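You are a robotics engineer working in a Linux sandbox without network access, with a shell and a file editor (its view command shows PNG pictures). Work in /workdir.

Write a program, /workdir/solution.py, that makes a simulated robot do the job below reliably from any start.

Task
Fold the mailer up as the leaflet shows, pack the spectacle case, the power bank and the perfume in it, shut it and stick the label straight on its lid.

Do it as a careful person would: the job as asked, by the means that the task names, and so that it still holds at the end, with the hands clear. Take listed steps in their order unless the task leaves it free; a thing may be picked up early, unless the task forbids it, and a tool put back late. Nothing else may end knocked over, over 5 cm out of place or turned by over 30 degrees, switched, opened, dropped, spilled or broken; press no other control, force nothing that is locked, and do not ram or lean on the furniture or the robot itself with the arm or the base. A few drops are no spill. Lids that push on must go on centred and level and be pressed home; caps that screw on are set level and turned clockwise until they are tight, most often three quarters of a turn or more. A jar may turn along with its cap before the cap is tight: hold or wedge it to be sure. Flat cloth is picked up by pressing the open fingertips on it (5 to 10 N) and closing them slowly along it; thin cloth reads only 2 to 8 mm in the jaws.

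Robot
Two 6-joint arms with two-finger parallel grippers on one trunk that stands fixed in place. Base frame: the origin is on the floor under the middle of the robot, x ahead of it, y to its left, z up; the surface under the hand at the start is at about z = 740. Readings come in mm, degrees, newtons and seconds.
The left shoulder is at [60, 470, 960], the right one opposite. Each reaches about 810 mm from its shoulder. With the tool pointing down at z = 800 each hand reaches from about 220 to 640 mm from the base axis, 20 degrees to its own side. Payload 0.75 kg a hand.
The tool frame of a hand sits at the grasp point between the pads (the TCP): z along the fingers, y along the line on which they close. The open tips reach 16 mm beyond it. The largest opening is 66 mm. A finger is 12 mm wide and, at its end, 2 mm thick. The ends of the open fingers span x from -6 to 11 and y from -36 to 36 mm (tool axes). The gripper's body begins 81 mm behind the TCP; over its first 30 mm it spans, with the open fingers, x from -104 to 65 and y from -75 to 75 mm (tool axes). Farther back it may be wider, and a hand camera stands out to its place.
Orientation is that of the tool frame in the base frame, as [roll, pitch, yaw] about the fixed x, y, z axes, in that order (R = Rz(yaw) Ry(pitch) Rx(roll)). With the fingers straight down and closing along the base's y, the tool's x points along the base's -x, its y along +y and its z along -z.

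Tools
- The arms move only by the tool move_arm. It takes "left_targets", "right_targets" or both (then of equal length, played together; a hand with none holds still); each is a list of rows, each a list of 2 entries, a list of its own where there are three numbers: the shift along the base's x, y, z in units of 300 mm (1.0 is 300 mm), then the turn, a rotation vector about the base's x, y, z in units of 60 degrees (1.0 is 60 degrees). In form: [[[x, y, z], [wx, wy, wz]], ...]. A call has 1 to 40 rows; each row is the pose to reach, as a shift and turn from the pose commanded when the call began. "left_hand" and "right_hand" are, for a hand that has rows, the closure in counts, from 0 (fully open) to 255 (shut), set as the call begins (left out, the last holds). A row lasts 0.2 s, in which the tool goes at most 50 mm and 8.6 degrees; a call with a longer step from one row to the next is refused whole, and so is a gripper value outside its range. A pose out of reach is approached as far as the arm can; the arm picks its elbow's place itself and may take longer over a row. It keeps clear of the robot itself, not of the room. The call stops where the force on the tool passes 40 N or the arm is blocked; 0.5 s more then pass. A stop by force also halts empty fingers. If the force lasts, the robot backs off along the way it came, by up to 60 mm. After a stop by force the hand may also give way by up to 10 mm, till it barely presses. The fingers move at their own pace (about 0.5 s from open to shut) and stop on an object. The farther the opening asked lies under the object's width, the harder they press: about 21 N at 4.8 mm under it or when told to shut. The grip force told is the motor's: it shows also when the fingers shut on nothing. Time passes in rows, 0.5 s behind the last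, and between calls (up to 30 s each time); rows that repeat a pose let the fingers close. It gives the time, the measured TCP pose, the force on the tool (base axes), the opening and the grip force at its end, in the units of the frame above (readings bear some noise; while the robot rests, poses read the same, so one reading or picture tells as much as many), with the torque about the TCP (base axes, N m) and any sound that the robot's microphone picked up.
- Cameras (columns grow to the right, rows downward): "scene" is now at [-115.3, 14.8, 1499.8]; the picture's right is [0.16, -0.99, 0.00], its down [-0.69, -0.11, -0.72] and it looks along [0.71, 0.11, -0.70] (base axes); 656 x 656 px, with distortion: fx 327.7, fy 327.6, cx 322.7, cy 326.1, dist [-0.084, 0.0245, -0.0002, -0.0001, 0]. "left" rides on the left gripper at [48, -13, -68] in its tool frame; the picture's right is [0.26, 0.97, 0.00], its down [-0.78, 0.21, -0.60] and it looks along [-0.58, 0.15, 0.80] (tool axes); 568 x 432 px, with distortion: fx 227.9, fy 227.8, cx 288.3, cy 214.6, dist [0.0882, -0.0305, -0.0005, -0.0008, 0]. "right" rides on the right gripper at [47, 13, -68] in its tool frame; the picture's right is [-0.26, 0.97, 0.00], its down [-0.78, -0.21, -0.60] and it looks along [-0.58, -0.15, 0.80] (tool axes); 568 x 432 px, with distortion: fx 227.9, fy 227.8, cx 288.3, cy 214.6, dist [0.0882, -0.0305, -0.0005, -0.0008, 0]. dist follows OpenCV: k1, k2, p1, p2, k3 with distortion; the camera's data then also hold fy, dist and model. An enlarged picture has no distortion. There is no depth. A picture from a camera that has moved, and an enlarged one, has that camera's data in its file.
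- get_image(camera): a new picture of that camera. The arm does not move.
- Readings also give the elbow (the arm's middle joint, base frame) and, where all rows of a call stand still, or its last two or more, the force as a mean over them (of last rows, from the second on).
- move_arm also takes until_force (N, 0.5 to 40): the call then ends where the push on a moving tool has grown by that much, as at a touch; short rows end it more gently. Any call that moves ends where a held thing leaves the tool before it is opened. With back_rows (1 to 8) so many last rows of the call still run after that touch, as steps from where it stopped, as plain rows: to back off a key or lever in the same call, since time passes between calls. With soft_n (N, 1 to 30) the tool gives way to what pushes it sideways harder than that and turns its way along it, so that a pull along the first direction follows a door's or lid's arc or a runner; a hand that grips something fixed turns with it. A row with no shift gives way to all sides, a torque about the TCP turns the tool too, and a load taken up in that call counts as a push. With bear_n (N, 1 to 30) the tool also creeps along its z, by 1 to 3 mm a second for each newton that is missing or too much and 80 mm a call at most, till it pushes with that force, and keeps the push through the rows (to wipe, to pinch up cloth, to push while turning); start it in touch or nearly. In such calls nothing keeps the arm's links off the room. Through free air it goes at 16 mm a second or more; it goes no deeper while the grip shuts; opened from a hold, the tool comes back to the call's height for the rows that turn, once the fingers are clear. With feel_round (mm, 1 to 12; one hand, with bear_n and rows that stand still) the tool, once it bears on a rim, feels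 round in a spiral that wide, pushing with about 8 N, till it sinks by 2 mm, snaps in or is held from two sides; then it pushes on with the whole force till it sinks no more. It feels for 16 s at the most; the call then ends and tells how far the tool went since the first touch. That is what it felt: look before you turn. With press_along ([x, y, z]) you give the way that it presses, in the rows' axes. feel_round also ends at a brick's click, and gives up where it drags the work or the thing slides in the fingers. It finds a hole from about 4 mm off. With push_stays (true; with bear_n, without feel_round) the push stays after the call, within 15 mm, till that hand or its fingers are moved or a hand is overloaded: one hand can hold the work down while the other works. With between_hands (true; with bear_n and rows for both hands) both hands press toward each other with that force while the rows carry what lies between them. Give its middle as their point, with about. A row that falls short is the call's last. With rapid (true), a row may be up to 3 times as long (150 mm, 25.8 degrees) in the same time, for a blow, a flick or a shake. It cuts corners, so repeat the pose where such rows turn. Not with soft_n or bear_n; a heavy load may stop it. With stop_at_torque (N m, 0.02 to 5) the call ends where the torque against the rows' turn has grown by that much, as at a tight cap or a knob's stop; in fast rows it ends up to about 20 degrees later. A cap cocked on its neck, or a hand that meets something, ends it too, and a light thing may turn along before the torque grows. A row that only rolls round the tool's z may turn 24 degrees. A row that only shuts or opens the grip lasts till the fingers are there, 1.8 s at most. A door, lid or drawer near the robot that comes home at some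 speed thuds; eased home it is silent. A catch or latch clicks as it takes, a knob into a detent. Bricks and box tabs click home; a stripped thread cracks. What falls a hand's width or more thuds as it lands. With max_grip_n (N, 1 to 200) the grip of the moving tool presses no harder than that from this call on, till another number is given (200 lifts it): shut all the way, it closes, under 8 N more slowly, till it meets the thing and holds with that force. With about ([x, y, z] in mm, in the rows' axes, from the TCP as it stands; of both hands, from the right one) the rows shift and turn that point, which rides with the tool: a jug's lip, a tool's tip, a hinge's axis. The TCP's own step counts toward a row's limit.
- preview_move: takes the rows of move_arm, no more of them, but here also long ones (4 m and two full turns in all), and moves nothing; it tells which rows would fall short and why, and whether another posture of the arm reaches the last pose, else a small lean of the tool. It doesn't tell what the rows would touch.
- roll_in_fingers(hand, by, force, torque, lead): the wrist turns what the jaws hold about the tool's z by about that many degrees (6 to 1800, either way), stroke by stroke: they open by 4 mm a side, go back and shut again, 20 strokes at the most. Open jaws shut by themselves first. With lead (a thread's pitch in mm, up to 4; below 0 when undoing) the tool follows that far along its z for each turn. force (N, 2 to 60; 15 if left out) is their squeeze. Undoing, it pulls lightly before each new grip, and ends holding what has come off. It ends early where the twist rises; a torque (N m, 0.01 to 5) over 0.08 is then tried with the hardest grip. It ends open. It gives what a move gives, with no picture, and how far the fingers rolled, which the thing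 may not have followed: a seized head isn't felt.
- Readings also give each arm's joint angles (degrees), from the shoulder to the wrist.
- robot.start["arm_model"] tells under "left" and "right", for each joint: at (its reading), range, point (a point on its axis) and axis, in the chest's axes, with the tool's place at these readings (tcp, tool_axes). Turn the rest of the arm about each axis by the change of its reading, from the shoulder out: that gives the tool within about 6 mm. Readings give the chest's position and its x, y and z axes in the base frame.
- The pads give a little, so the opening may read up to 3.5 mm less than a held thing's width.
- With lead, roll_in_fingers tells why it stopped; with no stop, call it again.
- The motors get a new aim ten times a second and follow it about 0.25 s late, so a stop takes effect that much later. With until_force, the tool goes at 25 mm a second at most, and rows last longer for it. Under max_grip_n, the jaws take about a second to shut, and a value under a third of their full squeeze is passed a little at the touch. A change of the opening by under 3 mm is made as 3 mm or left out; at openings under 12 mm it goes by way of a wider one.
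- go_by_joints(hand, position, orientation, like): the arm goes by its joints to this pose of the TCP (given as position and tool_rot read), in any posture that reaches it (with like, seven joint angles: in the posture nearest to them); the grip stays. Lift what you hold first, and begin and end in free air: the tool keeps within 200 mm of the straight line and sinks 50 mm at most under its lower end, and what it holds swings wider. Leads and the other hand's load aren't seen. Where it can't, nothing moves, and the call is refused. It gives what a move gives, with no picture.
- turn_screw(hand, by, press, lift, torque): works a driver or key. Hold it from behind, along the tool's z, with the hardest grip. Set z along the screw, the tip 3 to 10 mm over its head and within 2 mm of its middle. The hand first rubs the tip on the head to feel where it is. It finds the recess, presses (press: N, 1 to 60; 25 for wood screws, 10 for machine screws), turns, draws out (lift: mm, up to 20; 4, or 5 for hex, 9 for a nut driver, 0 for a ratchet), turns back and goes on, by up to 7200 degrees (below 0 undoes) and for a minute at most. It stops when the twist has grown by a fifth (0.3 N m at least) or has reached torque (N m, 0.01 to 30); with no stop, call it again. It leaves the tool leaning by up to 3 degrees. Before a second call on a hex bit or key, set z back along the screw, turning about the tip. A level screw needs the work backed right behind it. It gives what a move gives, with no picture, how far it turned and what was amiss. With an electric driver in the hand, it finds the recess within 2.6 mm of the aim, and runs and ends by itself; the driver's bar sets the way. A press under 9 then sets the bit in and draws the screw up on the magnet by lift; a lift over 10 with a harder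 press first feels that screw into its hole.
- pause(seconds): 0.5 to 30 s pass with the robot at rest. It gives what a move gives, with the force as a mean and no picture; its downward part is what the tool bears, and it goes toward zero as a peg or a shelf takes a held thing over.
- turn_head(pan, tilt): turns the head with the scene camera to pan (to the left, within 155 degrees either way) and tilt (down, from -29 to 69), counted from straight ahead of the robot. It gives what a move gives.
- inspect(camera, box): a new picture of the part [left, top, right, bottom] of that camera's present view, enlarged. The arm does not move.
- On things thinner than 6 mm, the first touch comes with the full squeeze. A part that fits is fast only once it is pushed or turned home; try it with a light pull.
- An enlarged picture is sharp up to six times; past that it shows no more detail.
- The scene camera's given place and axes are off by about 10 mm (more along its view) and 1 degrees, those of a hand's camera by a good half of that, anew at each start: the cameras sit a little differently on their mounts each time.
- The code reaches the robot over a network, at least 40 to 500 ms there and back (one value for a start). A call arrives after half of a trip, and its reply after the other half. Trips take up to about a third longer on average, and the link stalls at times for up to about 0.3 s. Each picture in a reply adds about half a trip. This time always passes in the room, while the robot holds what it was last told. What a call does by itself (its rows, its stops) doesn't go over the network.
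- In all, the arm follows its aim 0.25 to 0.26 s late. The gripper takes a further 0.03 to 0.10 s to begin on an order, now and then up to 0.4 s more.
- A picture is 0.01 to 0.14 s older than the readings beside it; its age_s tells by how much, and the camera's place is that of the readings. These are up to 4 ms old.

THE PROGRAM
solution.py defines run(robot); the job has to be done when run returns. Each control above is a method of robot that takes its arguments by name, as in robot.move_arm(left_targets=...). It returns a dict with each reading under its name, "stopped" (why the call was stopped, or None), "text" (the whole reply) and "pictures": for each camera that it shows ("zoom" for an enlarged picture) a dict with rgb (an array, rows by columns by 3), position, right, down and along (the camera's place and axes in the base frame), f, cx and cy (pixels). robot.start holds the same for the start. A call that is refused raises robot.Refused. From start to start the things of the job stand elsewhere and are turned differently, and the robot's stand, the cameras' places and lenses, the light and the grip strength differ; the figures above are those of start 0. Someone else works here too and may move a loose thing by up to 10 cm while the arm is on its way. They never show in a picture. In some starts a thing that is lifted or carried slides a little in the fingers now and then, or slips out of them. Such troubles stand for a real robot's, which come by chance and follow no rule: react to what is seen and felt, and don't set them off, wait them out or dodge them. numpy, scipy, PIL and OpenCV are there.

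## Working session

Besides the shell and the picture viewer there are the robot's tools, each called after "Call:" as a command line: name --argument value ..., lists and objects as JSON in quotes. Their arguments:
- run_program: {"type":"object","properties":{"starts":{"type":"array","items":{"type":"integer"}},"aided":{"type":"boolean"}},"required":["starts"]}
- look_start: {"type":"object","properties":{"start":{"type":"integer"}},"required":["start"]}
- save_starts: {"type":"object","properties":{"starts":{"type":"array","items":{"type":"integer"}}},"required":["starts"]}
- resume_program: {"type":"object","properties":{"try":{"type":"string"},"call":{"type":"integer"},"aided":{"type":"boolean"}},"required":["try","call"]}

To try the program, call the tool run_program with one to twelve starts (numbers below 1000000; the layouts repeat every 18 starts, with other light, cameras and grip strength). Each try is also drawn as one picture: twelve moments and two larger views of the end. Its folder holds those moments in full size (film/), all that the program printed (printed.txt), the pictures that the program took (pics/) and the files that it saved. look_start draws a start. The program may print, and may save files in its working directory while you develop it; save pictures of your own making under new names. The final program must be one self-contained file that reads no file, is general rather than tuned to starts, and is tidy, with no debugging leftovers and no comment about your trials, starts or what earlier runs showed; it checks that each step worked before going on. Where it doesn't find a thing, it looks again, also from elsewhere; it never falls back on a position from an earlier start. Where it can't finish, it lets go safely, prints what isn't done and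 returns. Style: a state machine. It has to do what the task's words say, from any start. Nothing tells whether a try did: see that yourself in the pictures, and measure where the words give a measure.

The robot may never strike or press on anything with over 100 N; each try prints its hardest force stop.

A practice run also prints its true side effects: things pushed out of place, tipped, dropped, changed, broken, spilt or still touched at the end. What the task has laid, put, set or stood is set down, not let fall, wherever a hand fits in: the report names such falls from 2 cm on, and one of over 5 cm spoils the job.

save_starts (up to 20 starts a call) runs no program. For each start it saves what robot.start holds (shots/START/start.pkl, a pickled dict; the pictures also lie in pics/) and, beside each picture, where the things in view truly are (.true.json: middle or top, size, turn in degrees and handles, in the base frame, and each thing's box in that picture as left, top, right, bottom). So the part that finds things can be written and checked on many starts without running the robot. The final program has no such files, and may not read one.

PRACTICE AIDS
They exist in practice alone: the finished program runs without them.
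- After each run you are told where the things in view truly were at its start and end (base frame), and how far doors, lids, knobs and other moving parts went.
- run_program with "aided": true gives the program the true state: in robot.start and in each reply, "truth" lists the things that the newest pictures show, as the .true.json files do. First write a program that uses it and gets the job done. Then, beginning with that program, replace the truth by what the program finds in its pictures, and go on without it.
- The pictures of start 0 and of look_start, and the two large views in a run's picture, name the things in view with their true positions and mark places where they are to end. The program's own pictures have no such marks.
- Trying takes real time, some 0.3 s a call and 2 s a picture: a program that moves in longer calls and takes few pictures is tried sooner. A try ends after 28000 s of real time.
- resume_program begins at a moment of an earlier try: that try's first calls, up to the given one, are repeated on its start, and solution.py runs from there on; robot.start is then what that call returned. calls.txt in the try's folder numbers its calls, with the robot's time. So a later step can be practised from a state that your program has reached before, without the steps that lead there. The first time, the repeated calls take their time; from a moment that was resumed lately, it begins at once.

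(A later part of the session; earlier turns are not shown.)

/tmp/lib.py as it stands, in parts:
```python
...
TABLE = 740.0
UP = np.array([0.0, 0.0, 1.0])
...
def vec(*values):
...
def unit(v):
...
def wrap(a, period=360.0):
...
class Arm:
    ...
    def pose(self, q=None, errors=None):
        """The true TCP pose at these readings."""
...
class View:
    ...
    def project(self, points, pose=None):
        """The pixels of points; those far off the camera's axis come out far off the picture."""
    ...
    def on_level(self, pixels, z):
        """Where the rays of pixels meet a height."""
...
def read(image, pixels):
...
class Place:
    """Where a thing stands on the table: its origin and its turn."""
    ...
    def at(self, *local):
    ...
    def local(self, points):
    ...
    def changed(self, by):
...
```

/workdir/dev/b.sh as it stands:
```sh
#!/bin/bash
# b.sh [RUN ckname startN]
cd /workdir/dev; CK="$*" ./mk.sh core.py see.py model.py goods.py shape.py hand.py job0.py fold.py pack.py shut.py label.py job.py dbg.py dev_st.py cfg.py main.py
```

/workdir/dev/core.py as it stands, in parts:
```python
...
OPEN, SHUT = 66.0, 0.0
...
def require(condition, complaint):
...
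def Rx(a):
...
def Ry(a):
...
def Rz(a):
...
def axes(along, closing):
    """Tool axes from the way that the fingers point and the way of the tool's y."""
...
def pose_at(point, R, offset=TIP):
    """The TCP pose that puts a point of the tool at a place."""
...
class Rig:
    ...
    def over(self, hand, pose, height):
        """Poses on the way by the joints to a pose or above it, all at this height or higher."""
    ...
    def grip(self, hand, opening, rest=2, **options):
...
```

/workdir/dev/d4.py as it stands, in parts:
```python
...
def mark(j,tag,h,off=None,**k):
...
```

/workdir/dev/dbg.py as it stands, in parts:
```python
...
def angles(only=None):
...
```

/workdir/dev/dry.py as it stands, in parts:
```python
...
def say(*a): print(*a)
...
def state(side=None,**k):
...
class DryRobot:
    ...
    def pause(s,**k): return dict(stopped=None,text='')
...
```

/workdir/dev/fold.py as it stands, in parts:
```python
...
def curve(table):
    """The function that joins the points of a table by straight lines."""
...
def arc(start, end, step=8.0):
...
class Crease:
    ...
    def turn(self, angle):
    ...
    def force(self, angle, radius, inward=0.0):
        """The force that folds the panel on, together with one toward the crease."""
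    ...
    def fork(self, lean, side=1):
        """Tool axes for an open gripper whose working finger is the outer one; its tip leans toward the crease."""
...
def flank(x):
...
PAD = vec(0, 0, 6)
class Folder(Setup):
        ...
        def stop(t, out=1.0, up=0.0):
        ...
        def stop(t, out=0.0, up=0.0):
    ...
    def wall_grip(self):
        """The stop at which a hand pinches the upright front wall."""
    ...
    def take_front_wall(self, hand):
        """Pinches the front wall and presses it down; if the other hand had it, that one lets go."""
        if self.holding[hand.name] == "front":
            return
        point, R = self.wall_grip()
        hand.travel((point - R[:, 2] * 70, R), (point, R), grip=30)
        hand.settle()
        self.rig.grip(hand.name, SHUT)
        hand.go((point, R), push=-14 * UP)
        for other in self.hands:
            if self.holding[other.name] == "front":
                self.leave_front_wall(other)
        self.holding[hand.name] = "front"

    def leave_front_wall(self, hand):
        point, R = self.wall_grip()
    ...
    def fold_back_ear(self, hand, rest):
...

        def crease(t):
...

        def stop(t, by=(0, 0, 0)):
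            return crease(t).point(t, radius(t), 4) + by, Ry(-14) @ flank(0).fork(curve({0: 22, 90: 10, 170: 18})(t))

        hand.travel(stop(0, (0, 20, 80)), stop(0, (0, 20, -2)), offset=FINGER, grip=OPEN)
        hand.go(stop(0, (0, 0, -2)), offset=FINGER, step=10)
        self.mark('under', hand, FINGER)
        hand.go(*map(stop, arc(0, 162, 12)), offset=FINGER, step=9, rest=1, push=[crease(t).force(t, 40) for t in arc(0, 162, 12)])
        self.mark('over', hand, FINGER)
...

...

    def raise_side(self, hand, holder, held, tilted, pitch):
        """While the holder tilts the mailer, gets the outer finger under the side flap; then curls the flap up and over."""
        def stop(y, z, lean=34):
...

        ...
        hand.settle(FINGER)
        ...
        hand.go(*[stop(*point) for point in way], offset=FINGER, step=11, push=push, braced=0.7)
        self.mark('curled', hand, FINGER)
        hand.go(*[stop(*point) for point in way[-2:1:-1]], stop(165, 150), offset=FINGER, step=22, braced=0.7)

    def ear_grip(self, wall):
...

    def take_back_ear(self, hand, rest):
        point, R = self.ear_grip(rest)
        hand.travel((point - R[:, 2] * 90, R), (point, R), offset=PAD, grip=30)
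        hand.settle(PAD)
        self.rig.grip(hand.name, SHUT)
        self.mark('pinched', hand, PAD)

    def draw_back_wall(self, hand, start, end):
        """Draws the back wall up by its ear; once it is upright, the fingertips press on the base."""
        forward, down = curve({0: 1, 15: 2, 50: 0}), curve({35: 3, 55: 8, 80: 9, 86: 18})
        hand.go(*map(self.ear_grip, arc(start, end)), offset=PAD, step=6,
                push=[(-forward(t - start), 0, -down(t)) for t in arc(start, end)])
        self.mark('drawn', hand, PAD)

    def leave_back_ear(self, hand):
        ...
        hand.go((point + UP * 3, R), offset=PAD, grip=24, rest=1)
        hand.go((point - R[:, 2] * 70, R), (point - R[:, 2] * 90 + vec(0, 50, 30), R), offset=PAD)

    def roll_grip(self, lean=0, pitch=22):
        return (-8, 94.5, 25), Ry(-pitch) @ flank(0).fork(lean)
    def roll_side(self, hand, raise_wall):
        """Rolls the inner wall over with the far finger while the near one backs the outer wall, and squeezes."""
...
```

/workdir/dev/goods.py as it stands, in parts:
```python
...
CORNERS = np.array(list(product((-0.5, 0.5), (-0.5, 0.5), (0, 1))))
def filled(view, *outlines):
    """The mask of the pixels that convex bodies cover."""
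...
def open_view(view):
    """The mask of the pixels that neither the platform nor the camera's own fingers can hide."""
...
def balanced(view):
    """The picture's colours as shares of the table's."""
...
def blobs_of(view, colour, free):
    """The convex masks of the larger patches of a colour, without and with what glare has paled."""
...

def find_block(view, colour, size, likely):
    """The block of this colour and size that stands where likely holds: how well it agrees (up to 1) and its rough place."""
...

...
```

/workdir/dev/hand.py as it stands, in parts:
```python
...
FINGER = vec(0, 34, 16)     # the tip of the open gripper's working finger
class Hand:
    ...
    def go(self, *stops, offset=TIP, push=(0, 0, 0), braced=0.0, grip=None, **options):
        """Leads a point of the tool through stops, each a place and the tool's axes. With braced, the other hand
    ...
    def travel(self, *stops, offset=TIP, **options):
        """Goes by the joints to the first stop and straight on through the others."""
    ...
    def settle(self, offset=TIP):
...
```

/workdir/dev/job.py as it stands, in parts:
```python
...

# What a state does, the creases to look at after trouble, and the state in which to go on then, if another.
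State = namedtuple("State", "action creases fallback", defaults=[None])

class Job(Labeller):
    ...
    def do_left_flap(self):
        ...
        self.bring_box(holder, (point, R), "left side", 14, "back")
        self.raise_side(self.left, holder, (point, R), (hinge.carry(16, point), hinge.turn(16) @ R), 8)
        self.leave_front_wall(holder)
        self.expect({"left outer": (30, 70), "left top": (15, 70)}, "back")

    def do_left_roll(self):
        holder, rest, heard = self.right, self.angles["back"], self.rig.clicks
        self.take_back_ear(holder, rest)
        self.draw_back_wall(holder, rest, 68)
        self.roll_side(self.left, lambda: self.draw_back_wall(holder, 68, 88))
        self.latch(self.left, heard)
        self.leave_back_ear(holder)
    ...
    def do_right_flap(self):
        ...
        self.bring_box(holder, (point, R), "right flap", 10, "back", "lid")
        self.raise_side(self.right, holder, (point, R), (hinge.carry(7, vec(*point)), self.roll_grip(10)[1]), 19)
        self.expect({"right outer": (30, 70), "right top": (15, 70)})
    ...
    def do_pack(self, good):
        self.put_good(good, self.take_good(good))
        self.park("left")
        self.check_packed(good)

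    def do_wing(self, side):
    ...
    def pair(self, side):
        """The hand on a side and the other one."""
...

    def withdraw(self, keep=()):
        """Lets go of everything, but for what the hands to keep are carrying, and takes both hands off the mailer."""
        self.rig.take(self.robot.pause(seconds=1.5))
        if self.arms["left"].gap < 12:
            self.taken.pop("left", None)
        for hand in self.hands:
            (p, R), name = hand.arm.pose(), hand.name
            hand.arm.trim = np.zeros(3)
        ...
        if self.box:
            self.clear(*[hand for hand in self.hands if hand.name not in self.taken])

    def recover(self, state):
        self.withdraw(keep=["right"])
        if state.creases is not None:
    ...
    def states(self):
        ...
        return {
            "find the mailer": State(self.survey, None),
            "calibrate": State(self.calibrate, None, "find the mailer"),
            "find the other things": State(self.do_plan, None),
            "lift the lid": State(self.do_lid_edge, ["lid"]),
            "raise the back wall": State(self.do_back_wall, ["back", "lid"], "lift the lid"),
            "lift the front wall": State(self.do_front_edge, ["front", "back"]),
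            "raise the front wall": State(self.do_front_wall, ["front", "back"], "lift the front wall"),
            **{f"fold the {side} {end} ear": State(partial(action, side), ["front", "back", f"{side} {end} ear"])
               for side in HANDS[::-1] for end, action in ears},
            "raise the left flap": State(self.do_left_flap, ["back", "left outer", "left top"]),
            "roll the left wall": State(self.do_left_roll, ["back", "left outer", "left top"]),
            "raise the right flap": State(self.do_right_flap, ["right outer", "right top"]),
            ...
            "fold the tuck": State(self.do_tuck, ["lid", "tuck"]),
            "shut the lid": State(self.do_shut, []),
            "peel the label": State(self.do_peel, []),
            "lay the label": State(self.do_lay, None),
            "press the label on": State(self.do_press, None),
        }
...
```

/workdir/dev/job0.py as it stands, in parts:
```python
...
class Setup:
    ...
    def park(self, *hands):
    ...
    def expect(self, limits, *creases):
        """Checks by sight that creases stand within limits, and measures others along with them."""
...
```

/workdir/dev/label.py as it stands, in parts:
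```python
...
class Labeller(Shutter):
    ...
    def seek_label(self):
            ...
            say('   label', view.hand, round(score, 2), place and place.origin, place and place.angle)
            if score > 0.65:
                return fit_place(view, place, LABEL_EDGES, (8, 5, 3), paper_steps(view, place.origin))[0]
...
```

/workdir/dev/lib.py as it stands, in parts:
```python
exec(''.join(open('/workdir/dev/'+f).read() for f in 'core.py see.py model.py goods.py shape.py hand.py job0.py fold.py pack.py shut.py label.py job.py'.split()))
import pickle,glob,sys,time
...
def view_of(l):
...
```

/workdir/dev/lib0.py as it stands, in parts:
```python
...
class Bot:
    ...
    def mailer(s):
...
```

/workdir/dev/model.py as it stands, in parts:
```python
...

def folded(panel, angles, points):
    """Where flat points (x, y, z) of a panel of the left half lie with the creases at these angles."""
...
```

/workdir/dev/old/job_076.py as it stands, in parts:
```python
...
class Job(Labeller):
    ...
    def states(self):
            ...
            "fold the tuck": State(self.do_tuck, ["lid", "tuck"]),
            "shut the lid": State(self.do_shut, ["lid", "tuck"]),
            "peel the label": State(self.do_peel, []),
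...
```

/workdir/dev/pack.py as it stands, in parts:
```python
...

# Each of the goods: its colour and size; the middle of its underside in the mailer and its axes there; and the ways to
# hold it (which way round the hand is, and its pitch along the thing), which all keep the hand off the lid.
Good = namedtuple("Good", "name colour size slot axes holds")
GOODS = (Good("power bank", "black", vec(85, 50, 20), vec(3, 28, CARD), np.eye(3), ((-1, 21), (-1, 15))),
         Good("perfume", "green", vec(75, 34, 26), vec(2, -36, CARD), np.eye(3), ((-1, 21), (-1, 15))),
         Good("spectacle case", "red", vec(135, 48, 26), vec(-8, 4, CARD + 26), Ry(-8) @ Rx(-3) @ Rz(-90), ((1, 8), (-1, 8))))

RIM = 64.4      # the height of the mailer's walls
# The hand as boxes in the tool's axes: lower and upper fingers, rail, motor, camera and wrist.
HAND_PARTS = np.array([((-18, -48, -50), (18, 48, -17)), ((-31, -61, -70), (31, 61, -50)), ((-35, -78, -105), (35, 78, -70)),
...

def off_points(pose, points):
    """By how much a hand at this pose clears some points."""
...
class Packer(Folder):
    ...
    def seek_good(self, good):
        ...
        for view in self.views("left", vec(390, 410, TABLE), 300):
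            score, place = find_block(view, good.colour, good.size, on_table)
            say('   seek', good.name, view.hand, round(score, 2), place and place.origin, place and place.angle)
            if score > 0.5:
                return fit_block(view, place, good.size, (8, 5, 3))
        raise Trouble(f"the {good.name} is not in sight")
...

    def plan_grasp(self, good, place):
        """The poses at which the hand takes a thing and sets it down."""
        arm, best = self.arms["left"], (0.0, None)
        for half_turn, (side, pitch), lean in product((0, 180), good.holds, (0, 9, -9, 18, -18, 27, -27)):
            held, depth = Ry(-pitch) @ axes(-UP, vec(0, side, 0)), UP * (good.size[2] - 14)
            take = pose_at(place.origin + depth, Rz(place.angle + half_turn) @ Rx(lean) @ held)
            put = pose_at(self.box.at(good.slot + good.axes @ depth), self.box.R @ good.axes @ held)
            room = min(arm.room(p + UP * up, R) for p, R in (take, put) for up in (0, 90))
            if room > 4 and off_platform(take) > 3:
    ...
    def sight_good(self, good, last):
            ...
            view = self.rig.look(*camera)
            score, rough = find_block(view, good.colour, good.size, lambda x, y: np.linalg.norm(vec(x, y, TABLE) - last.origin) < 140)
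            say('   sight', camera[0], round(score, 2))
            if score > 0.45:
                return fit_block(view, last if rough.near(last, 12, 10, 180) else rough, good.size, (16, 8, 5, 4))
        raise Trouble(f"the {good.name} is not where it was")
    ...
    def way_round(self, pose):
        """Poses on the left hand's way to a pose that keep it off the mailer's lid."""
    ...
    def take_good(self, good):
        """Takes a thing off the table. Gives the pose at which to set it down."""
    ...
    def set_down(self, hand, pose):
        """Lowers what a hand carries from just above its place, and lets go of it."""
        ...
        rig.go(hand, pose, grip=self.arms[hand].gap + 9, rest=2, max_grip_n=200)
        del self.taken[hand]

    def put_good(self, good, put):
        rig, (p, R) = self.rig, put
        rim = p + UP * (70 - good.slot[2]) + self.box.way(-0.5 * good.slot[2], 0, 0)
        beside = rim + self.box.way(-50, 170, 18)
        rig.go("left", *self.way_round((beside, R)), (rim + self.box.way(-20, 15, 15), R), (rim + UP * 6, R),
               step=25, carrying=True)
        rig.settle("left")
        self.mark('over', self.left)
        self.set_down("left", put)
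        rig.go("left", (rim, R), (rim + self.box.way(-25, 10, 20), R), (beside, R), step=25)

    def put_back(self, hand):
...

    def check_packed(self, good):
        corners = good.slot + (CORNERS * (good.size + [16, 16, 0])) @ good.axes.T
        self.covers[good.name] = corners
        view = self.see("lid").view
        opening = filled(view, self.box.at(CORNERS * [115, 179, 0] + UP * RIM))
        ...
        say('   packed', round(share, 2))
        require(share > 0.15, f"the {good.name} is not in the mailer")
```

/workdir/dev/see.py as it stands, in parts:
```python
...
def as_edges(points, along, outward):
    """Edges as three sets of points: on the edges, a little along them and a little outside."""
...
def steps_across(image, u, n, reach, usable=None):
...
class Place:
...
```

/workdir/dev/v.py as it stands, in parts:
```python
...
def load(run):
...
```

View /workdir/pics/v.png

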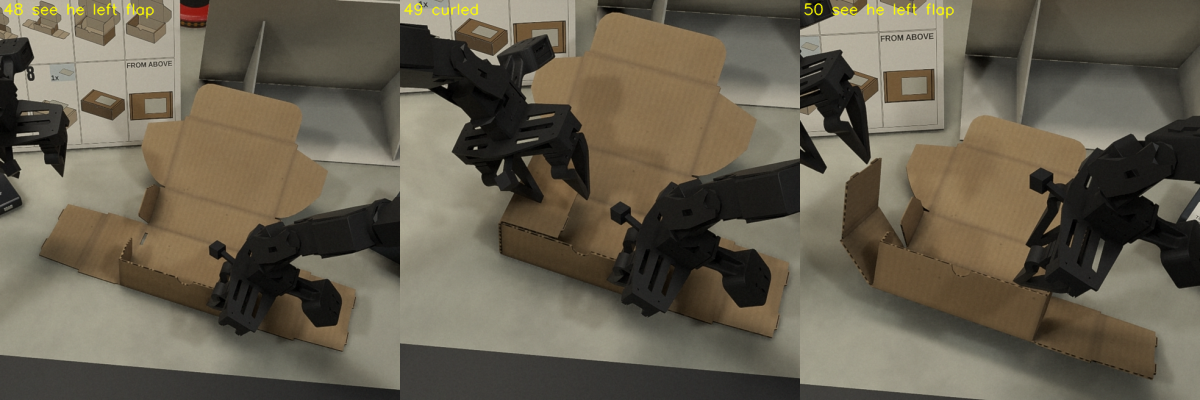

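```bash
cd /workdir/dev && cat > ed.py <<'E'
def sub(f,a,b):
    s=open(f).read(); assert s.count(a)==1,(f,a,s.count(a)); open(f,'w').write(s.replace(a,b))
E
python3 - <<'E'
from ed import sub
# goods
s=open('goods.py').read(); i=s.index('def find_block'); 
open('goods.py','w').write(s[:i]+'''def find_block(view, good, likely):
    """The block of this colour and size that stands where likely holds: how well it agrees (up to 1) and its rough place."""
    free, best = open_view(view), (0.0, None)
    moves = np.vstack([np.zeros(3), np.diag([1, 0.6, 0.5]), -np.diag([1, 0.6, 0.5])])
    for blob in blobs_of(view, good.colour, free):
        def agreement(place):
            shape = filled(view, place.at(CORNERS * (good.size - 0.5 * good.rounding))) & free
            return np.count_nonzero(shape & blob) / np.count_nonzero(shape | blob)

        x, y, _ = view.on_level(np.argwhere(blob).mean(0)[::-1], TABLE + good.size[2] / 2)[0]
        if likely(x, y):
            place = max((Place(x, y, angle) for angle in range(0, 180, 10)), key=agreement)
            for step in (12, 12, 12, 12, 6, 6, 6, 6, 3, 3, 3, 3, 1.5, 1.5) if agreement(place) > 0.15 else ():
                place = max((place.changed(step * move @ place.R.T) for move in moves), key=agreement)
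            best = max(best, (agreement(place), place), key=lambda pair: pair[0])
    return best


def block_edges(view, place, good):
    """The rounded edges of a block that bound it in a picture."""
    half, edges = good.size / 2, []
    eye = place.local(view.pose[0]) - UP * half[2]
    for along, (a, b) in product(range(3), product((-1, 1), repeat=2)):
        way, first, second = np.eye(3)[along], a * np.eye(3)[along - 1], b * np.eye(3)[along - 2]
        core = (first + second) * (half - good.rounding)
        if ((eye - core) @ first > 0) != ((eye - core) @ second > 0):
            out = unit(np.cross(way, eye - core))
            out *= np.sign(out @ (first + second))
            edges += [(core + out * good.rounding + way * t + UP * half[2], way, out) for t in np.arange(9 - half[along], half[along] - 8, 3)]
    return as_edges(*zip(*edges))


def fit_block(view, place, good, reaches):
    """The exact place of a dark or strongly coloured block on the pale table."""
    colours, free = balanced(view), open_view(view)
    depth = np.abs(colours[..., 0] - colours[..., 1]) - np.sqrt(np.minimum(colours.min(-1), 1.0))
    depth = cv2.morphologyEx(depth.astype(np.float32), cv2.MORPH_CLOSE, np.ones((7, 7), np.uint8))

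    def seek(_, u, n, reach):
        found, height = steps_across(depth, u, n, reach, free)
        return found, height > 0.05

    edges = block_edges(view, place, good)
    seen = read(free.astype(np.float32), view.project(place.at(edges[0]))) > 0.5
    return fit_place(view, place, edges[:, seen], reaches, seek)[0] if seen.sum() > 10 else place
''')
sub('pack.py','''# Each of the goods: its colour and size; the middle''','''# Each of the goods: its colour, its size and the radius of its edges; the middle''')
sub('pack.py','"name colour size slot axes holds"','"name colour size rounding slot axes holds"')
sub('pack.py','vec(85, 50, 20), ','vec(85, 50, 20), 3, ')
sub('pack.py','vec(75, 34, 26), ','vec(75, 34, 26), 0.5, ')
sub('pack.py','vec(135, 48, 26), vec(-8, 4,','vec(135, 48, 26), 7, vec(-6, 0,')
sub('pack.py','find_block(view, good.colour, good.size, on_table)','find_block(view, good, on_table)')
sub('pack.py','fit_block(view, place, good.size, (8, 5, 3))','fit_block(view, place, good, (8, 5, 3))')
sub('pack.py','find_block(view, good.colour, good.size, lambda','find_block(view, good, lambda')
sub('pack.py','last if rough.near(last, 12, 10, 180) else rough, good.size, (16, 8, 5, 4))','rough, good, (12, 8, 5, 4))')
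E
cat > t44.py <<'E'
exec(open('lib.py').read())
import collections
for g0 in GOODS:
  for r in {'power bank':(3,),'perfume':(0.5,),'spectacle case':(4,7,10)}[g0.name]:
    g=g0._replace(rounding=r); D=[];S=[];RF=[];T=[]
    for run in '078_start10 078_start13 078_start14 078_start1 078_start15 077_start6 076_start2 076_start9 077_start11 076_start1 072_start0 072_start16'.split():
        L=load(run); out=[]
        for i,l in enumerate(L):
            if l['name']!='pack the '+g.name or l.get('cam')!='left': continue
            v=view_of(l); t=l['truth'][g.name]; P=Place(*t['centre'][:2],t['yaw']); t0=time.time()
            sc,p=find_block(v,g,lambda x,y:np.hypot(x-P.origin[0],y-P.origin[1])<140); T.append(time.time()-t0)
            if p is None: print(run,i,'none'); continue
            f=fit_block(v,p,g,(12,8,5,4)); s=np.sign(P.local(v.pose[0])[0])
            e=np.r_[s*P.local(f.origin)[:2],wrap(f.angle-P.angle,180)]; out.append((v.pose[0][2],e)); S.append(sc); RF.append(np.linalg.norm(f.origin-p.origin))
        hi=[e for z,e in out if z>925]; lo=[e for z,e in out if z<925]
        if hi and lo: D.append(lo[-1]-hi[-1])
        if r==7: print('   ',run,*[e for z,e in out])
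    D=np.array(D); print(g.name,r,'low-high median',np.median(D,0),'absmax',np.sort(np.abs(D),0)[-2:],'score',np.sort(S)[:3]*100,'rough-fit',np.sort(RF)[-3:],'t',round(max(T),1))
E
python3 t44.py
```

```text
power bank 3 low-high median [-0.3 -0.2  0.1] absmax [[1.  1.2 0.3]
 [1.5 1.6 0.5]] score [74.7 78.9 82.9] rough-fit [1.8 2.  2.2] t 0.1
perfume 0.5 low-high median [-0.1 -0.4  0.2] absmax [[0.7 0.8 0.4]
 [0.9 1.2 0.9]] score [87.3 90.8 90.8] rough-fit [2.4 2.5 2.6] t 0.1
spectacle case 4 low-high median [-0.2 -0.8 -0. ] absmax [[ 3.1  1.3  0.3]
 [11.8  1.6  1.2]] score [44.  87.9 90.1] rough-fit [2.4 3.1 7.1] t 0.1
    078_start10 [-3.4 -7.7  0.9] [-2.8 -8.8  1. ] [-3.4 -8.7  0.9]
    078_start13 [0.  0.9 0.4] [0.  0.3 0.4] [0.4 0.2 0.4]
    078_start14 [7.4 1.8 0.7] [-7.  -0.7  0. ]
    078_start1 [-0.9  7.9 -1. ] [-1.1  7.5 -1. ]
    078_start15 [2.  3.7 0.7] [ 48.8 -40.1 -89.2] [3.1 3.4 0.5] [7.2 2.3 0.7]
    077_start6 [2.  5.  0.8] [1.  3.9 0.7]
    076_start2 [-1.   7.1 -0. ] [-2.7  7.  -0. ]
    076_start9 [-7.6 -7.8 -0.1] [-8.1 -9.2 -0. ] [-7.8 -8.9 -0.2]
    077_start11
    076_start1
    072_start0 [ 4.8 -2.3  0.7] [ 5.7 -2.7  0.5]
    072_start16 [-2.6  3.9 -0. ] [-3.1  3.8  0. ] [-3.3  3.5  0.1] [-2.7  3.9 -0.1] [-2.9  3.8  0. ] [-2.9  3.5  0. ] [-2.7  3.9 -0. ] [-2.8  3.9  0.1] [-2.8  3.9  0.1] [-3.7  3.8  0. ]
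spectacle case 7 low-high median [-0.2 -0.9 -0. ] absmax [[ 4.1  1.1  0.2]
 [14.3  2.5  0.7]] score [47.4 92.8 94.2] rough-fit [ 2.3  2.8 12. ] t 0.1
spectacle case 10 low-high median [-0.3 -0.4 -0.1] absmax [[ 1.9  1.3  0.2]
 [17.   3.5  0.5]] score [51.2 89.9 90.3] rough-fit [ 2.2  2.8 14.2] t 0.1
```

```bash
cd /workdir/dev && python3 - <<'E'
from ed import sub
sub('pack.py','if score > 0.45:','if score > 0.65:')
sub('pack.py','if score > 0.5:','if score > 0.6:')
sub('pack.py','''        require(share > 0.15, f"the {good.name} is not in the mailer")
''','''        require(share > 0.15, f"the {good.name} is not in the mailer")
        seen = view.on_level(np.argwhere(coloured(view, good.colour) & opening)[:, ::-1], TABLE + good.slot[2] + good.size[2] - 5)
        return np.percentile(self.box.local(seen)[:, 1], (1, 99)).mean() - good.slot[1]

    def shift_packed(self, good, by):
        """Takes hold of a thing that lies this far to the left of its slot, and moves it there."""
        rig, (p, R) = self.rig, self.slot_pose(good, *good.holds[0])
        aside, above = p + self.box.way(0, by, 0), UP * (76 - good.slot[2]) + self.box.way(-0.5 * good.slot[2], 0, 0)
        rig.go("left", *self.way_round((p + above + self.box.way(-50, 170, 18), R)), (aside + above, R), grip=good.size[1] + 14)
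        rig.settle("left")
        rig.go("left", (aside + UP * 8, R), (aside, R), step=8)
        rig.grip("left", SHUT, rest=6, max_grip_n=9)
        rig.go("left", (aside + UP * 4, R), (p + UP * 4, R), step=4)
        self.set_down("left", (p, R))
        self.leave_slot(good, (p, R))
''')
sub('pack.py','''    def plan_grasp(self, good, place):
        """The poses at which the hand takes a thing and sets it down."""
        arm, best = self.arms["left"], (0.0, None)
        for half_turn, (side, pitch), lean in product((0, 180), good.holds, (0, 9, -9, 18, -18, 27, -27)):
            held, depth = Ry(-pitch) @ axes(-UP, vec(0, side, 0)), UP * (good.size[2] - 14)
            take = pose_at(place.origin + depth, Rz(place.angle + half_turn) @ Rx(lean) @ held)
            put = pose_at(self.box.at(good.slot + good.axes @ depth), self.box.R @ good.axes @ held)
''','''    def slot_pose(self, good, side, pitch):
        """The pose of the hand that holds a thing in its slot."""
        return pose_at(self.box.at(good.slot + good.axes[:, 2] * (good.size[2] - DEPTH)), self.box.R @ good.axes @ hold_axes(side, pitch))

    def plan_grasp(self, good, place):
        """The poses at which the hand takes a thing and sets it down."""
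        arm, best = self.arms["left"], (0.0, None)
        for half_turn, (side, pitch), lean in product((0, 180), good.holds, (0, 9, -9, 18, -18, 27, -27)):
            take = pose_at(place.at(0, 0, good.size[2] - DEPTH), Rz(place.angle + half_turn) @ Rx(lean) @ hold_axes(side, pitch))
            put = self.slot_pose(good, side, pitch)
''')
sub('pack.py','''RIM = 64.4      # the height of the mailer's walls
''','''DEPTH = 14      # how far the fingertips reach below the top of a thing
RIM = 64.4      # the height of the mailer's walls
''')
sub('pack.py','''def off_points(pose, points):''','''def hold_axes(side, pitch):
    return Ry(-pitch) @ axes(-UP, vec(0, side, 0))


def off_points(pose, points):''')
sub('pack.py','''        del self.taken[hand]

    def put_good(self, good, put):
        rig, (p, R) = self.rig, put
        rim = p + UP * (70 - good.slot[2]) + self.box.way(-0.5 * good.slot[2], 0, 0)
        beside = rim + self.box.way(-50, 170, 18)
        rig.go("left", *self.way_round((beside, R)), (rim + self.box.way(-20, 15, 15), R), (rim + UP * 6, R),
               step=25, carrying=True)
        rig.settle("left")
        self.mark('over', self.left)
        self.set_down("left", put)
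        rig.go("left", (rim, R), (rim + self.box.way(-25, 10, 20), R), (beside, R), step=25)
''','''        self.taken.pop(hand, None)

    def way_in(self, good, put):
        """The poses by which the hand comes from beside the mailer to above a slot."""
        rim = put[0] + UP * (70 - good.slot[2]) + self.box.way(-0.5 * good.slot[2], 0, 0)
        return [(rim + self.box.way(by), put[1]) for by in ((-50, 170, 18), (-22, 12, 18), (0, 0, 5))]

    def put_good(self, good, put):
        beside, *way = self.way_in(good, put)
        self.rig.go("left", *self.way_round(beside), *way, step=25, carrying=True)
        self.rig.settle("left")
        self.mark('over', self.left)
        self.set_down("left", put)
        self.rig.go("left", *self.way_in(good, put)[::-1], step=25)
''')
sub('pack.py','''        rig, (p, R) = self.rig, self.slot_pose(good, *good.holds[0])
        aside, above = p + self.box.way(0, by, 0), UP * (76 - good.slot[2]) + self.box.way(-0.5 * good.slot[2], 0, 0)
        rig.go("left", *self.way_round((p + above + self.box.way(-50, 170, 18), R)), (aside + above, R), grip=good.size[1] + 14)
''','''        rig, (p, R) = self.rig, put
        aside = p + self.box.way(0, by, 0)
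        beside, *way = self.way_in(good, (aside, R))
        rig.go("left", *self.way_round(beside), *way, grip=good.size[1] + 14)
''')
sub('pack.py','def shift_packed(self, good, by):','def shift_packed(self, good, put, by):')
sub('pack.py','''        self.set_down("left", (p, R))
        self.leave_slot(good, (p, R))
''','''        self.set_down("left", put)
        rig.go("left", *self.way_in(good, put)[::-1], step=25)
''')
sub('pack.py','''    def check_packed(self, good):
''','''    def check_packed(self, good):
        """Checks by sight that a thing is in the mailer. Gives how far to the left of its slot it lies."""
        self.park("left")
''')
sub('job.py','''        self.put_good(good, self.take_good(good))
        self.park("left")
        self.check_packed(good)
''','''        put = self.take_good(good)
        self.put_good(good, put)
        for _ in range(2):
            aside = self.check_packed(good)
            say('   aside', aside)
            if abs(aside) + good.size[0] / 2 < 78 or good is not GOODS[-1]:
                return
            self.shift_packed(good, put, aside)
''')
# folding
sub('fold.py','''            return crease(t).point(t, radius(t), 4) + by, Ry(-14) @ flank(0).fork(curve({0: 22, 90: 10, 170: 18})(t))

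        hand.travel(stop(0, (0, 20, 80)), stop(0, (0, 20, -2)), offset=FINGER, grip=OPEN)
        hand.go(stop(0, (0, 0, -2)), offset=FINGER, step=10)
''','''            return crease(t).point(t, radius(t), 4) + by, Ry(-14) @ flank(0).fork(curve({0: 31, 45: 20, 90: 10, 170: 18})(t))

        low = 6 - stop(0)[0][2]
        hand.travel(stop(0, (0, 20, 80)), stop(0, (0, 20, low)), offset=FINGER, grip=OPEN)
        hand.settle(FINGER)
        hand.go(stop(0, (0, 0, low)), offset=FINGER, step=10)
''')
sub('fold.py','''        hand.go(*map(stop, arc(0, 162, 12)), offset=FINGER, step=9, rest=1, push=[crease(t).force(t, 40) for t in arc(0, 162, 12)])''',
'''        hand.go(*map(stop, arc(0, 162, 12)), offset=FINGER, step=7, rest=1, push=[crease(t).force(t, 40) for t in arc(0, 162, 12)])''')
sub('fold.py','''    def raise_side(self, hand, holder, held, tilted, pitch):
        """While the holder tilts the mailer, gets the outer finger under the side flap; then curls the flap up and over."""''',
'''    def raise_side(self, hand, holder, held, tilted, pitch, meanwhile):
        """While the holder tilts the mailer, gets the outer finger under the side flap; then curls the flap up and over,
        and pins the mailer down by it for a while."""''')
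sub('fold.py','''        self.mark('curled', hand, FINGER)
        hand.go(*[stop(*point) for point in way[-2:1:-1]], stop(165, 150), offset=FINGER, step=22, braced=0.7)''',
'''        self.mark('curled', hand, FINGER)
        meanwhile()
        hand.go(*[stop(*point) for point in way[-2:1:-1]], stop(165, 150), offset=FINGER, step=22)''')
sub('fold.py','''    def take_back_ear(self, hand, rest):
        point, R = self.ear_grip(rest)
        hand.travel((point - R[:, 2] * 90, R), (point, R), offset=PAD, grip=30)
        hand.settle(PAD)
        self.rig.grip(hand.name, SHUT)
        self.mark('pinched', hand, PAD)

    def draw_back_wall(self, hand, start, end):
        """Draws the back wall up by its ear; once it is upright, the fingertips press on the base."""
        forward, down = curve({0: 1, 15: 2, 50: 0}), curve({35: 3, 55: 8, 80: 9, 86: 18})
        hand.go(*map(self.ear_grip, arc(start, end)), offset=PAD, step=6,
                push=[(-forward(t - start), 0, -down(t)) for t in arc(start, end)])
''','''    def take_back_ear(self, hand):
        if self.holding[hand.name] == "front":
            self.leave_front_wall(hand)
        if self.holding[hand.name] != "ear":
            point, R = self.ear_grip(self.angles["back"])
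            hand.travel((point - R[:, 2] * 90, R), (point, R), offset=PAD, grip=30)
            hand.settle(PAD)
            self.rig.grip(hand.name, SHUT)
            self.holding[hand.name] = "ear"
            self.mark('took ear', hand, PAD)

    def draw_back_wall(self, hand, end):
        """Draws the back wall up by its ear; once it is upright, the fingertips press on the base."""
        start, self.angles["back"] = self.angles["back"], end
        forward, down = curve({0: 1, 15: 2, 50: 0}), curve({35: 3, 55: 8, 80: 9, 86: 18})
        hand.go(*map(self.ear_grip, arc(start, end)), offset=PAD, step=6,
                push=[(-forward(t - start), 0, -down(t)) for t in arc(start, end)])
''')
sub('fold.py','''(point - R[:, 2] * 90 + vec(0, 50, 30), R), offset=PAD)
''','''(point - R[:, 2] * 90 + vec(0, 50, 30), R), offset=PAD)
        self.holding[hand.name] = None
''')
sub('fold.py','''        if self.holding[hand.name] == "front":
            return
        point, R = self.wall_grip()
        hand.travel((point - R[:, 2] * 70, R), (point, R), grip=30)
        hand.settle()
        self.rig.grip(hand.name, SHUT)
        hand.go((point, R), push=-14 * UP)
        for other in self.hands:
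            if self.holding[other.name] == "front":
                self.leave_front_wall(other)
        self.holding[hand.name] = "front"
''','''        point, R = self.wall_grip()
        if self.holding[hand.name] != "front":
            hand.travel((point - R[:, 2] * 70, R), (point, R), grip=30)
            hand.settle()
            self.rig.grip(hand.name, SHUT)
            self.holding[hand.name] = "front"
        hand.go((point, R), push=-14 * UP)
        for other in self.hands:
            if other is not hand and self.holding[other.name] == "front":
                self.leave_front_wall(other)
''')
sub('job.py','''hinge.turn(16) @ R), 8)
        self.leave_front_wall(holder)
        self.expect({"left outer": (30, 70), "left top": (15, 70)}, "back")
''','''hinge.turn(16) @ R), 8,
                        lambda: self.take_back_ear(holder))
        self.expect({"left outer": (30, 70), "left top": (15, 70)})
''')
sub('job.py','''        holder, rest, heard = self.right, self.angles["back"], self.rig.clicks
        self.take_back_ear(holder, rest)
        self.draw_back_wall(holder, rest, 68)
        self.roll_side(self.left, lambda: self.draw_back_wall(holder, 68, 88))
''','''        holder, heard = self.right, self.rig.clicks
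        self.take_back_ear(holder)
        self.draw_back_wall(holder, 68)
        self.roll_side(self.left, lambda: self.draw_back_wall(holder, 88))
''')
sub('job.py','self.roll_grip(10)[1]), 19)','self.roll_grip(10)[1]), 19, lambda: None)')
sub('job.py','''# What a state does, the creases to look at after trouble, and the state in which to go on then, if another.
State = namedtuple("State", "action creases fallback", defaults=[None])''','''# What a state does; and after trouble: the creases to look at, the part that a hand keeps hold of lest the mailer tip
# over, and the state in which to go on, if another.
State = namedtuple("State", "action creases held fallback", defaults=[None, None, None])''')
sub('job.py','''    def withdraw(self, keep=()):
        """Lets go of everything, but for what the hands to keep are carrying, and takes both hands off the mailer."""
        self.rig.take(self.robot.pause(seconds=1.5))
        if self.arms["left"].gap < 12:
            self.taken.pop("left", None)
        for hand in self.hands:
''','''    def withdraw(self, keep=(), held=None):
        """Lets go of everything, but for what the hands to keep are carrying and a part that is to stay held, and takes
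        the hands off the mailer."""
        self.rig.take(self.robot.pause(seconds=1.5))
        if self.arms["left"].gap < 12:
            self.taken.pop("left", None)
        hands = [hand for hand in self.hands if not held or self.holding[hand.name] != held]
        for hand in hands:
''')
sub('job.py','''for hand in self.hands if hand.name not in self.taken])''','''for hand in hands if hand.name not in self.taken])''')
sub('job.py','self.withdraw(keep=["right"])','self.withdraw(["right"], state.held)')
sub('job.py','State(self.survey, None)','State(self.survey)')
sub('job.py','State(self.calibrate, None, "find the mailer")','State(self.calibrate, fallback="find the mailer")')
sub('job.py','State(self.do_plan, None)','State(self.do_plan)')
sub('job.py','["back", "lid"], "lift the lid")','["back", "lid"], fallback="lift the lid")')
sub('job.py','["front", "back"], "lift the front wall")','["front", "back"], fallback="lift the front wall")')
sub('job.py','''["front", "back", f"{side} {end} ear"])''','''["back", f"{side} {end} ear"], "front")''')
sub('job.py','''State(self.do_left_flap, ["back", "left outer", "left top"])''','''State(self.do_left_flap, ["back", "left outer", "left top"], "front")''')
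sub('job.py','''State(self.do_left_roll, ["back", "left outer", "left top"])''','''State(self.do_left_roll, ["left outer", "left top"], "ear")''')
sub('job.py','State(self.do_shut, [])','State(self.do_shut, ["lid", "tuck"])')
sub('job.py','State(self.do_lay, None)','State(self.do_lay)')
sub('job.py','State(self.do_press, None)','State(self.do_press)')
E
sed -i 's/^def folded/def folded/' model.py; ./b.sh; python3 d4.py 2>&1 | grep -v "miss\|^   " | tail -32; cat d4.py | head -60
```

```text
latch:1483 l n=3 [-8. 94. 25.] [ 56.  40.  89. -31.  44.  63.] other=18 l.lid/block=5 l.inner/rail=-12
latch:1486 l n=4 [-8. 94. 25.] [ 53.  37.  95. -25.  33.  56.] l.inner/rail=-14
## raise the right flap
carry:1381 l n=2 [-8. 94. 25.] [ 53.  37.  95. -25.  33.  56.] l.lid/block=0 l.wing/block=1
carry:1383 l n=8 [-8. 95. 25.] [ 52.  24. 120. -39.  33. 100.] l.lid/block=-8 l.tuck/block=-5 l.inner/finger=-6 l.wing/block=-2 r.lid/block=-10 r.tuck/block=-8
carry:1384 l n=3 [-8. 95. 25.] [ 52.  24. 120. -39.  33. 100.] l.lid/block=0 l.wing/block=1
raise_side:1392 l n=4 [-8. 98. 25.] [ 49.  21. 128. -52.  19. 111.] l.lid/block=1 l.inner/finger=-6 l.wing/block=-1
raise_side:1393 r n=26 [ -10. -212.   23.] [ 33.  46.  82.  44.  50. -11.] feeder=-0
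raise_side:1397 l n=3 [-8. 95. 25.] [ 52.  24. 120. -39.  33. 100.] l.lid/block=0 l.wing/block=-0
raise_side:1402 r n=24 [-16. -30.  84.] [55. 46. 71. 30. 31. 12.] other=19 r.tuck/block=-5
raise_side:1402 l n=24 [-8. 95. 25.] [ 52.  24. 120. -39.  33. 100.] other=17 l.lid/block=0 l.wing/block=1
raise_side:1405 r n=10 [ -13. -137.  169.] [43. 32. 76. 34. 53.  8.] r.tuck/block=-1
## roll the right wall
carry:1381 l n=4 [-8. 95. 25.] [ 52.  24. 120. -39.  33. 100.] l.lid/block=0 l.wing/block=1
roll_side:1444 r n=6 [  -3. -198.   73.] [ 31.  30. 105.  67.  32. -47.] feeder=2
roll_side:1453 r n=2 [-10. -79.  40.] [55. 41. 85. -6. 29. 40.] r.lid/block=1 r.tuck/block=3 r.wing/block=1
roll_side:1453 r n=2 [-10. -84.  29.] [ 58.  44.  79. -18.  39.  53.] r.lid/block=2 r.wing/block=1
latch:1483 r n=3 [ -8. -94.  25.] [ 60.  50.  69. -27.  55.  61.] other=15 r.lid/block=0 r.wing/block=1
leave_roll:1470 r n=3 [ -8. -94.  25.] [ 58.  46.  77. -22.  42.  56.] r.lid/block=0 r.wing/block=1
## place the mailer
## pack the power bank
## pack the perfume
## pack the spectacle case
## fold the left wing
fold_wing:1711 l n=4 [ 61.  61. 118.] [  27.   37.  102.   94.   56. -134.] l.wing/rail=-1
## fold the right wing
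fold_wing:1711 r n=4 [ 61. -61. 118.] [  31.   39.   97.   95.   52. -131.] r.wing/rail=-1
## fold the tuck
## shut the lid
steer_tuck:1764 r n=11 [ -5. -95.  66.] [ 41.  30. 104.  53.  33.  89.] r.lid/cam=1 r.wing/cam=1
## peel the label
rows 1744 calls 267
# dry run of the state machine: d4.py [v] [python to exec]
import sys
exec(open('lib.py').read()); exec(open('dry.py').read())
VERBOSE='v' in sys.argv[1:]
TYP={'lid':5,'back':44,'front':13,'left outer':47,'right outer':47,'left top':35,'right top':35,'tuck':44}
DY=0
for a in sys.argv[1:]:
    if '=' in a: exec(a)
def sync(j):
    for n,a in j.angles.items():
        w=n.split(' ',1)
        if w[0] in HANDS: STATE[w[0]][w[1]]=a
        else: state(**{n:a})
def see(j,*names):
    if j.state=='lift the lid' and getattr(j,'pried',0): j.angles['lid']=TYP['lid']
    if j.state=='raise the back wall': j.angles['back']=TYP['back']
    if j.state=='lift the front wall' and 'front' in names: j.angles['front']=TYP['front']
    if j.state=='fold the right back ear': j.angles['back']=TYP['back']-10
    sync(j)
def enter(j,s):
    j.state=s; sync(j); print('##',s); j.rig.clicks=0
    if s=='peel the label': raise SystemExit
def mark(j,tag,h,off=None,**k):
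    if tag=='trouble': raise SystemExit
    if tag=='lid': j.pried=1
    if tag=='lean-9': j.rig.clicks+=2
    if tag=='drawn': j.angles['back']=70 if j.angles['back']<60 else 88; sync(j)
    if tag=='r112' and h.name=='right': state('right',outer=90,top=90,inner=90)
    if tag.startswith('steer'): a,b=eval(tag[5:]); state(lid=a,tuck=b)
    if VERBOSE: print('--',tag)
Job.see=see; Job.check_shut=lambda j:(j.left.travel(((0, 240, 135), leaning(-90, 50)), grip=OPEN),j.clear(j.left)); Job.enter=enter; Job.mark=mark; Job.do_pack=lambda j,g:None; DryRobot.Refused=KeyError
j=dry_job(Job,320,60,-20); j.stands={k:Place(*u).changed((0,DY,0)) for k,(u,z) in STANDS.items()}
try: j.run('lift the lid')
except SystemExit: print('rows',j.robot.rows,'calls',j.robot.calls)
if 'foot' in sys.argv: [print(k,v) for k,v in FOOT.items() if v[0]>150]
```

```bash
cd /workdir/dev && sed -i "s/    if tag=='drawn': .*/    if tag=='drawn': sync(j)/" d4.py && python3 d4.py 2>&1 | grep -v "miss\|^   " | sed -n '/## fold the right back/,/## fold the left front/p;/## fold the left back/,/## roll the left/p' | cut -c1-170
./b.sh >/dev/null
```

```text
## fold the right back ear
fold_back_ear:1368 r n=17 [  76. -133.   23.] [ 32.  39.  97.  51.  24. -14.] feeder=-23
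## fold the left front ear
## fold the left back ear
## raise the left flap
raise_side:1393 l n=6 [-10. 212.  23.] [ 20.  38.  98.  46.  51. -28.] items=-6
raise_side:1402 l n=24 [-13.  30.  85.] [44. 34. 91. 44. 40. -5.] other=18
raise_side:1402 r n=24 [-59. -43.  23.] [ 56.  34. 101.  19.  22. 146.] other=18
## roll the left wall
```

```bash
cd /workdir/dev && python3 - <<'E'
from ed import sub
sub('fold.py','curve({0: 31, 45: 20, 90: 10, 170: 18})','curve({0: 25, 90: 10, 170: 18})')
sub('fold.py','stop(0, (0, 20, 80)), stop(0, (0, 20, low))','stop(0, (0, 20, 80)), stop(0, (0, 15, low))')
E
python3 d4.py 2>&1 | grep -A1 "## fold the right back\|^rows" | cut -c1-150; ./b.sh
```

```text
## fold the right back ear
fold_back_ear:1368 r n=19 [  77. -126.   20.] [35. 40. 93. 30. 24.  9.] feeder=-14
--
rows 1750 calls 267
```

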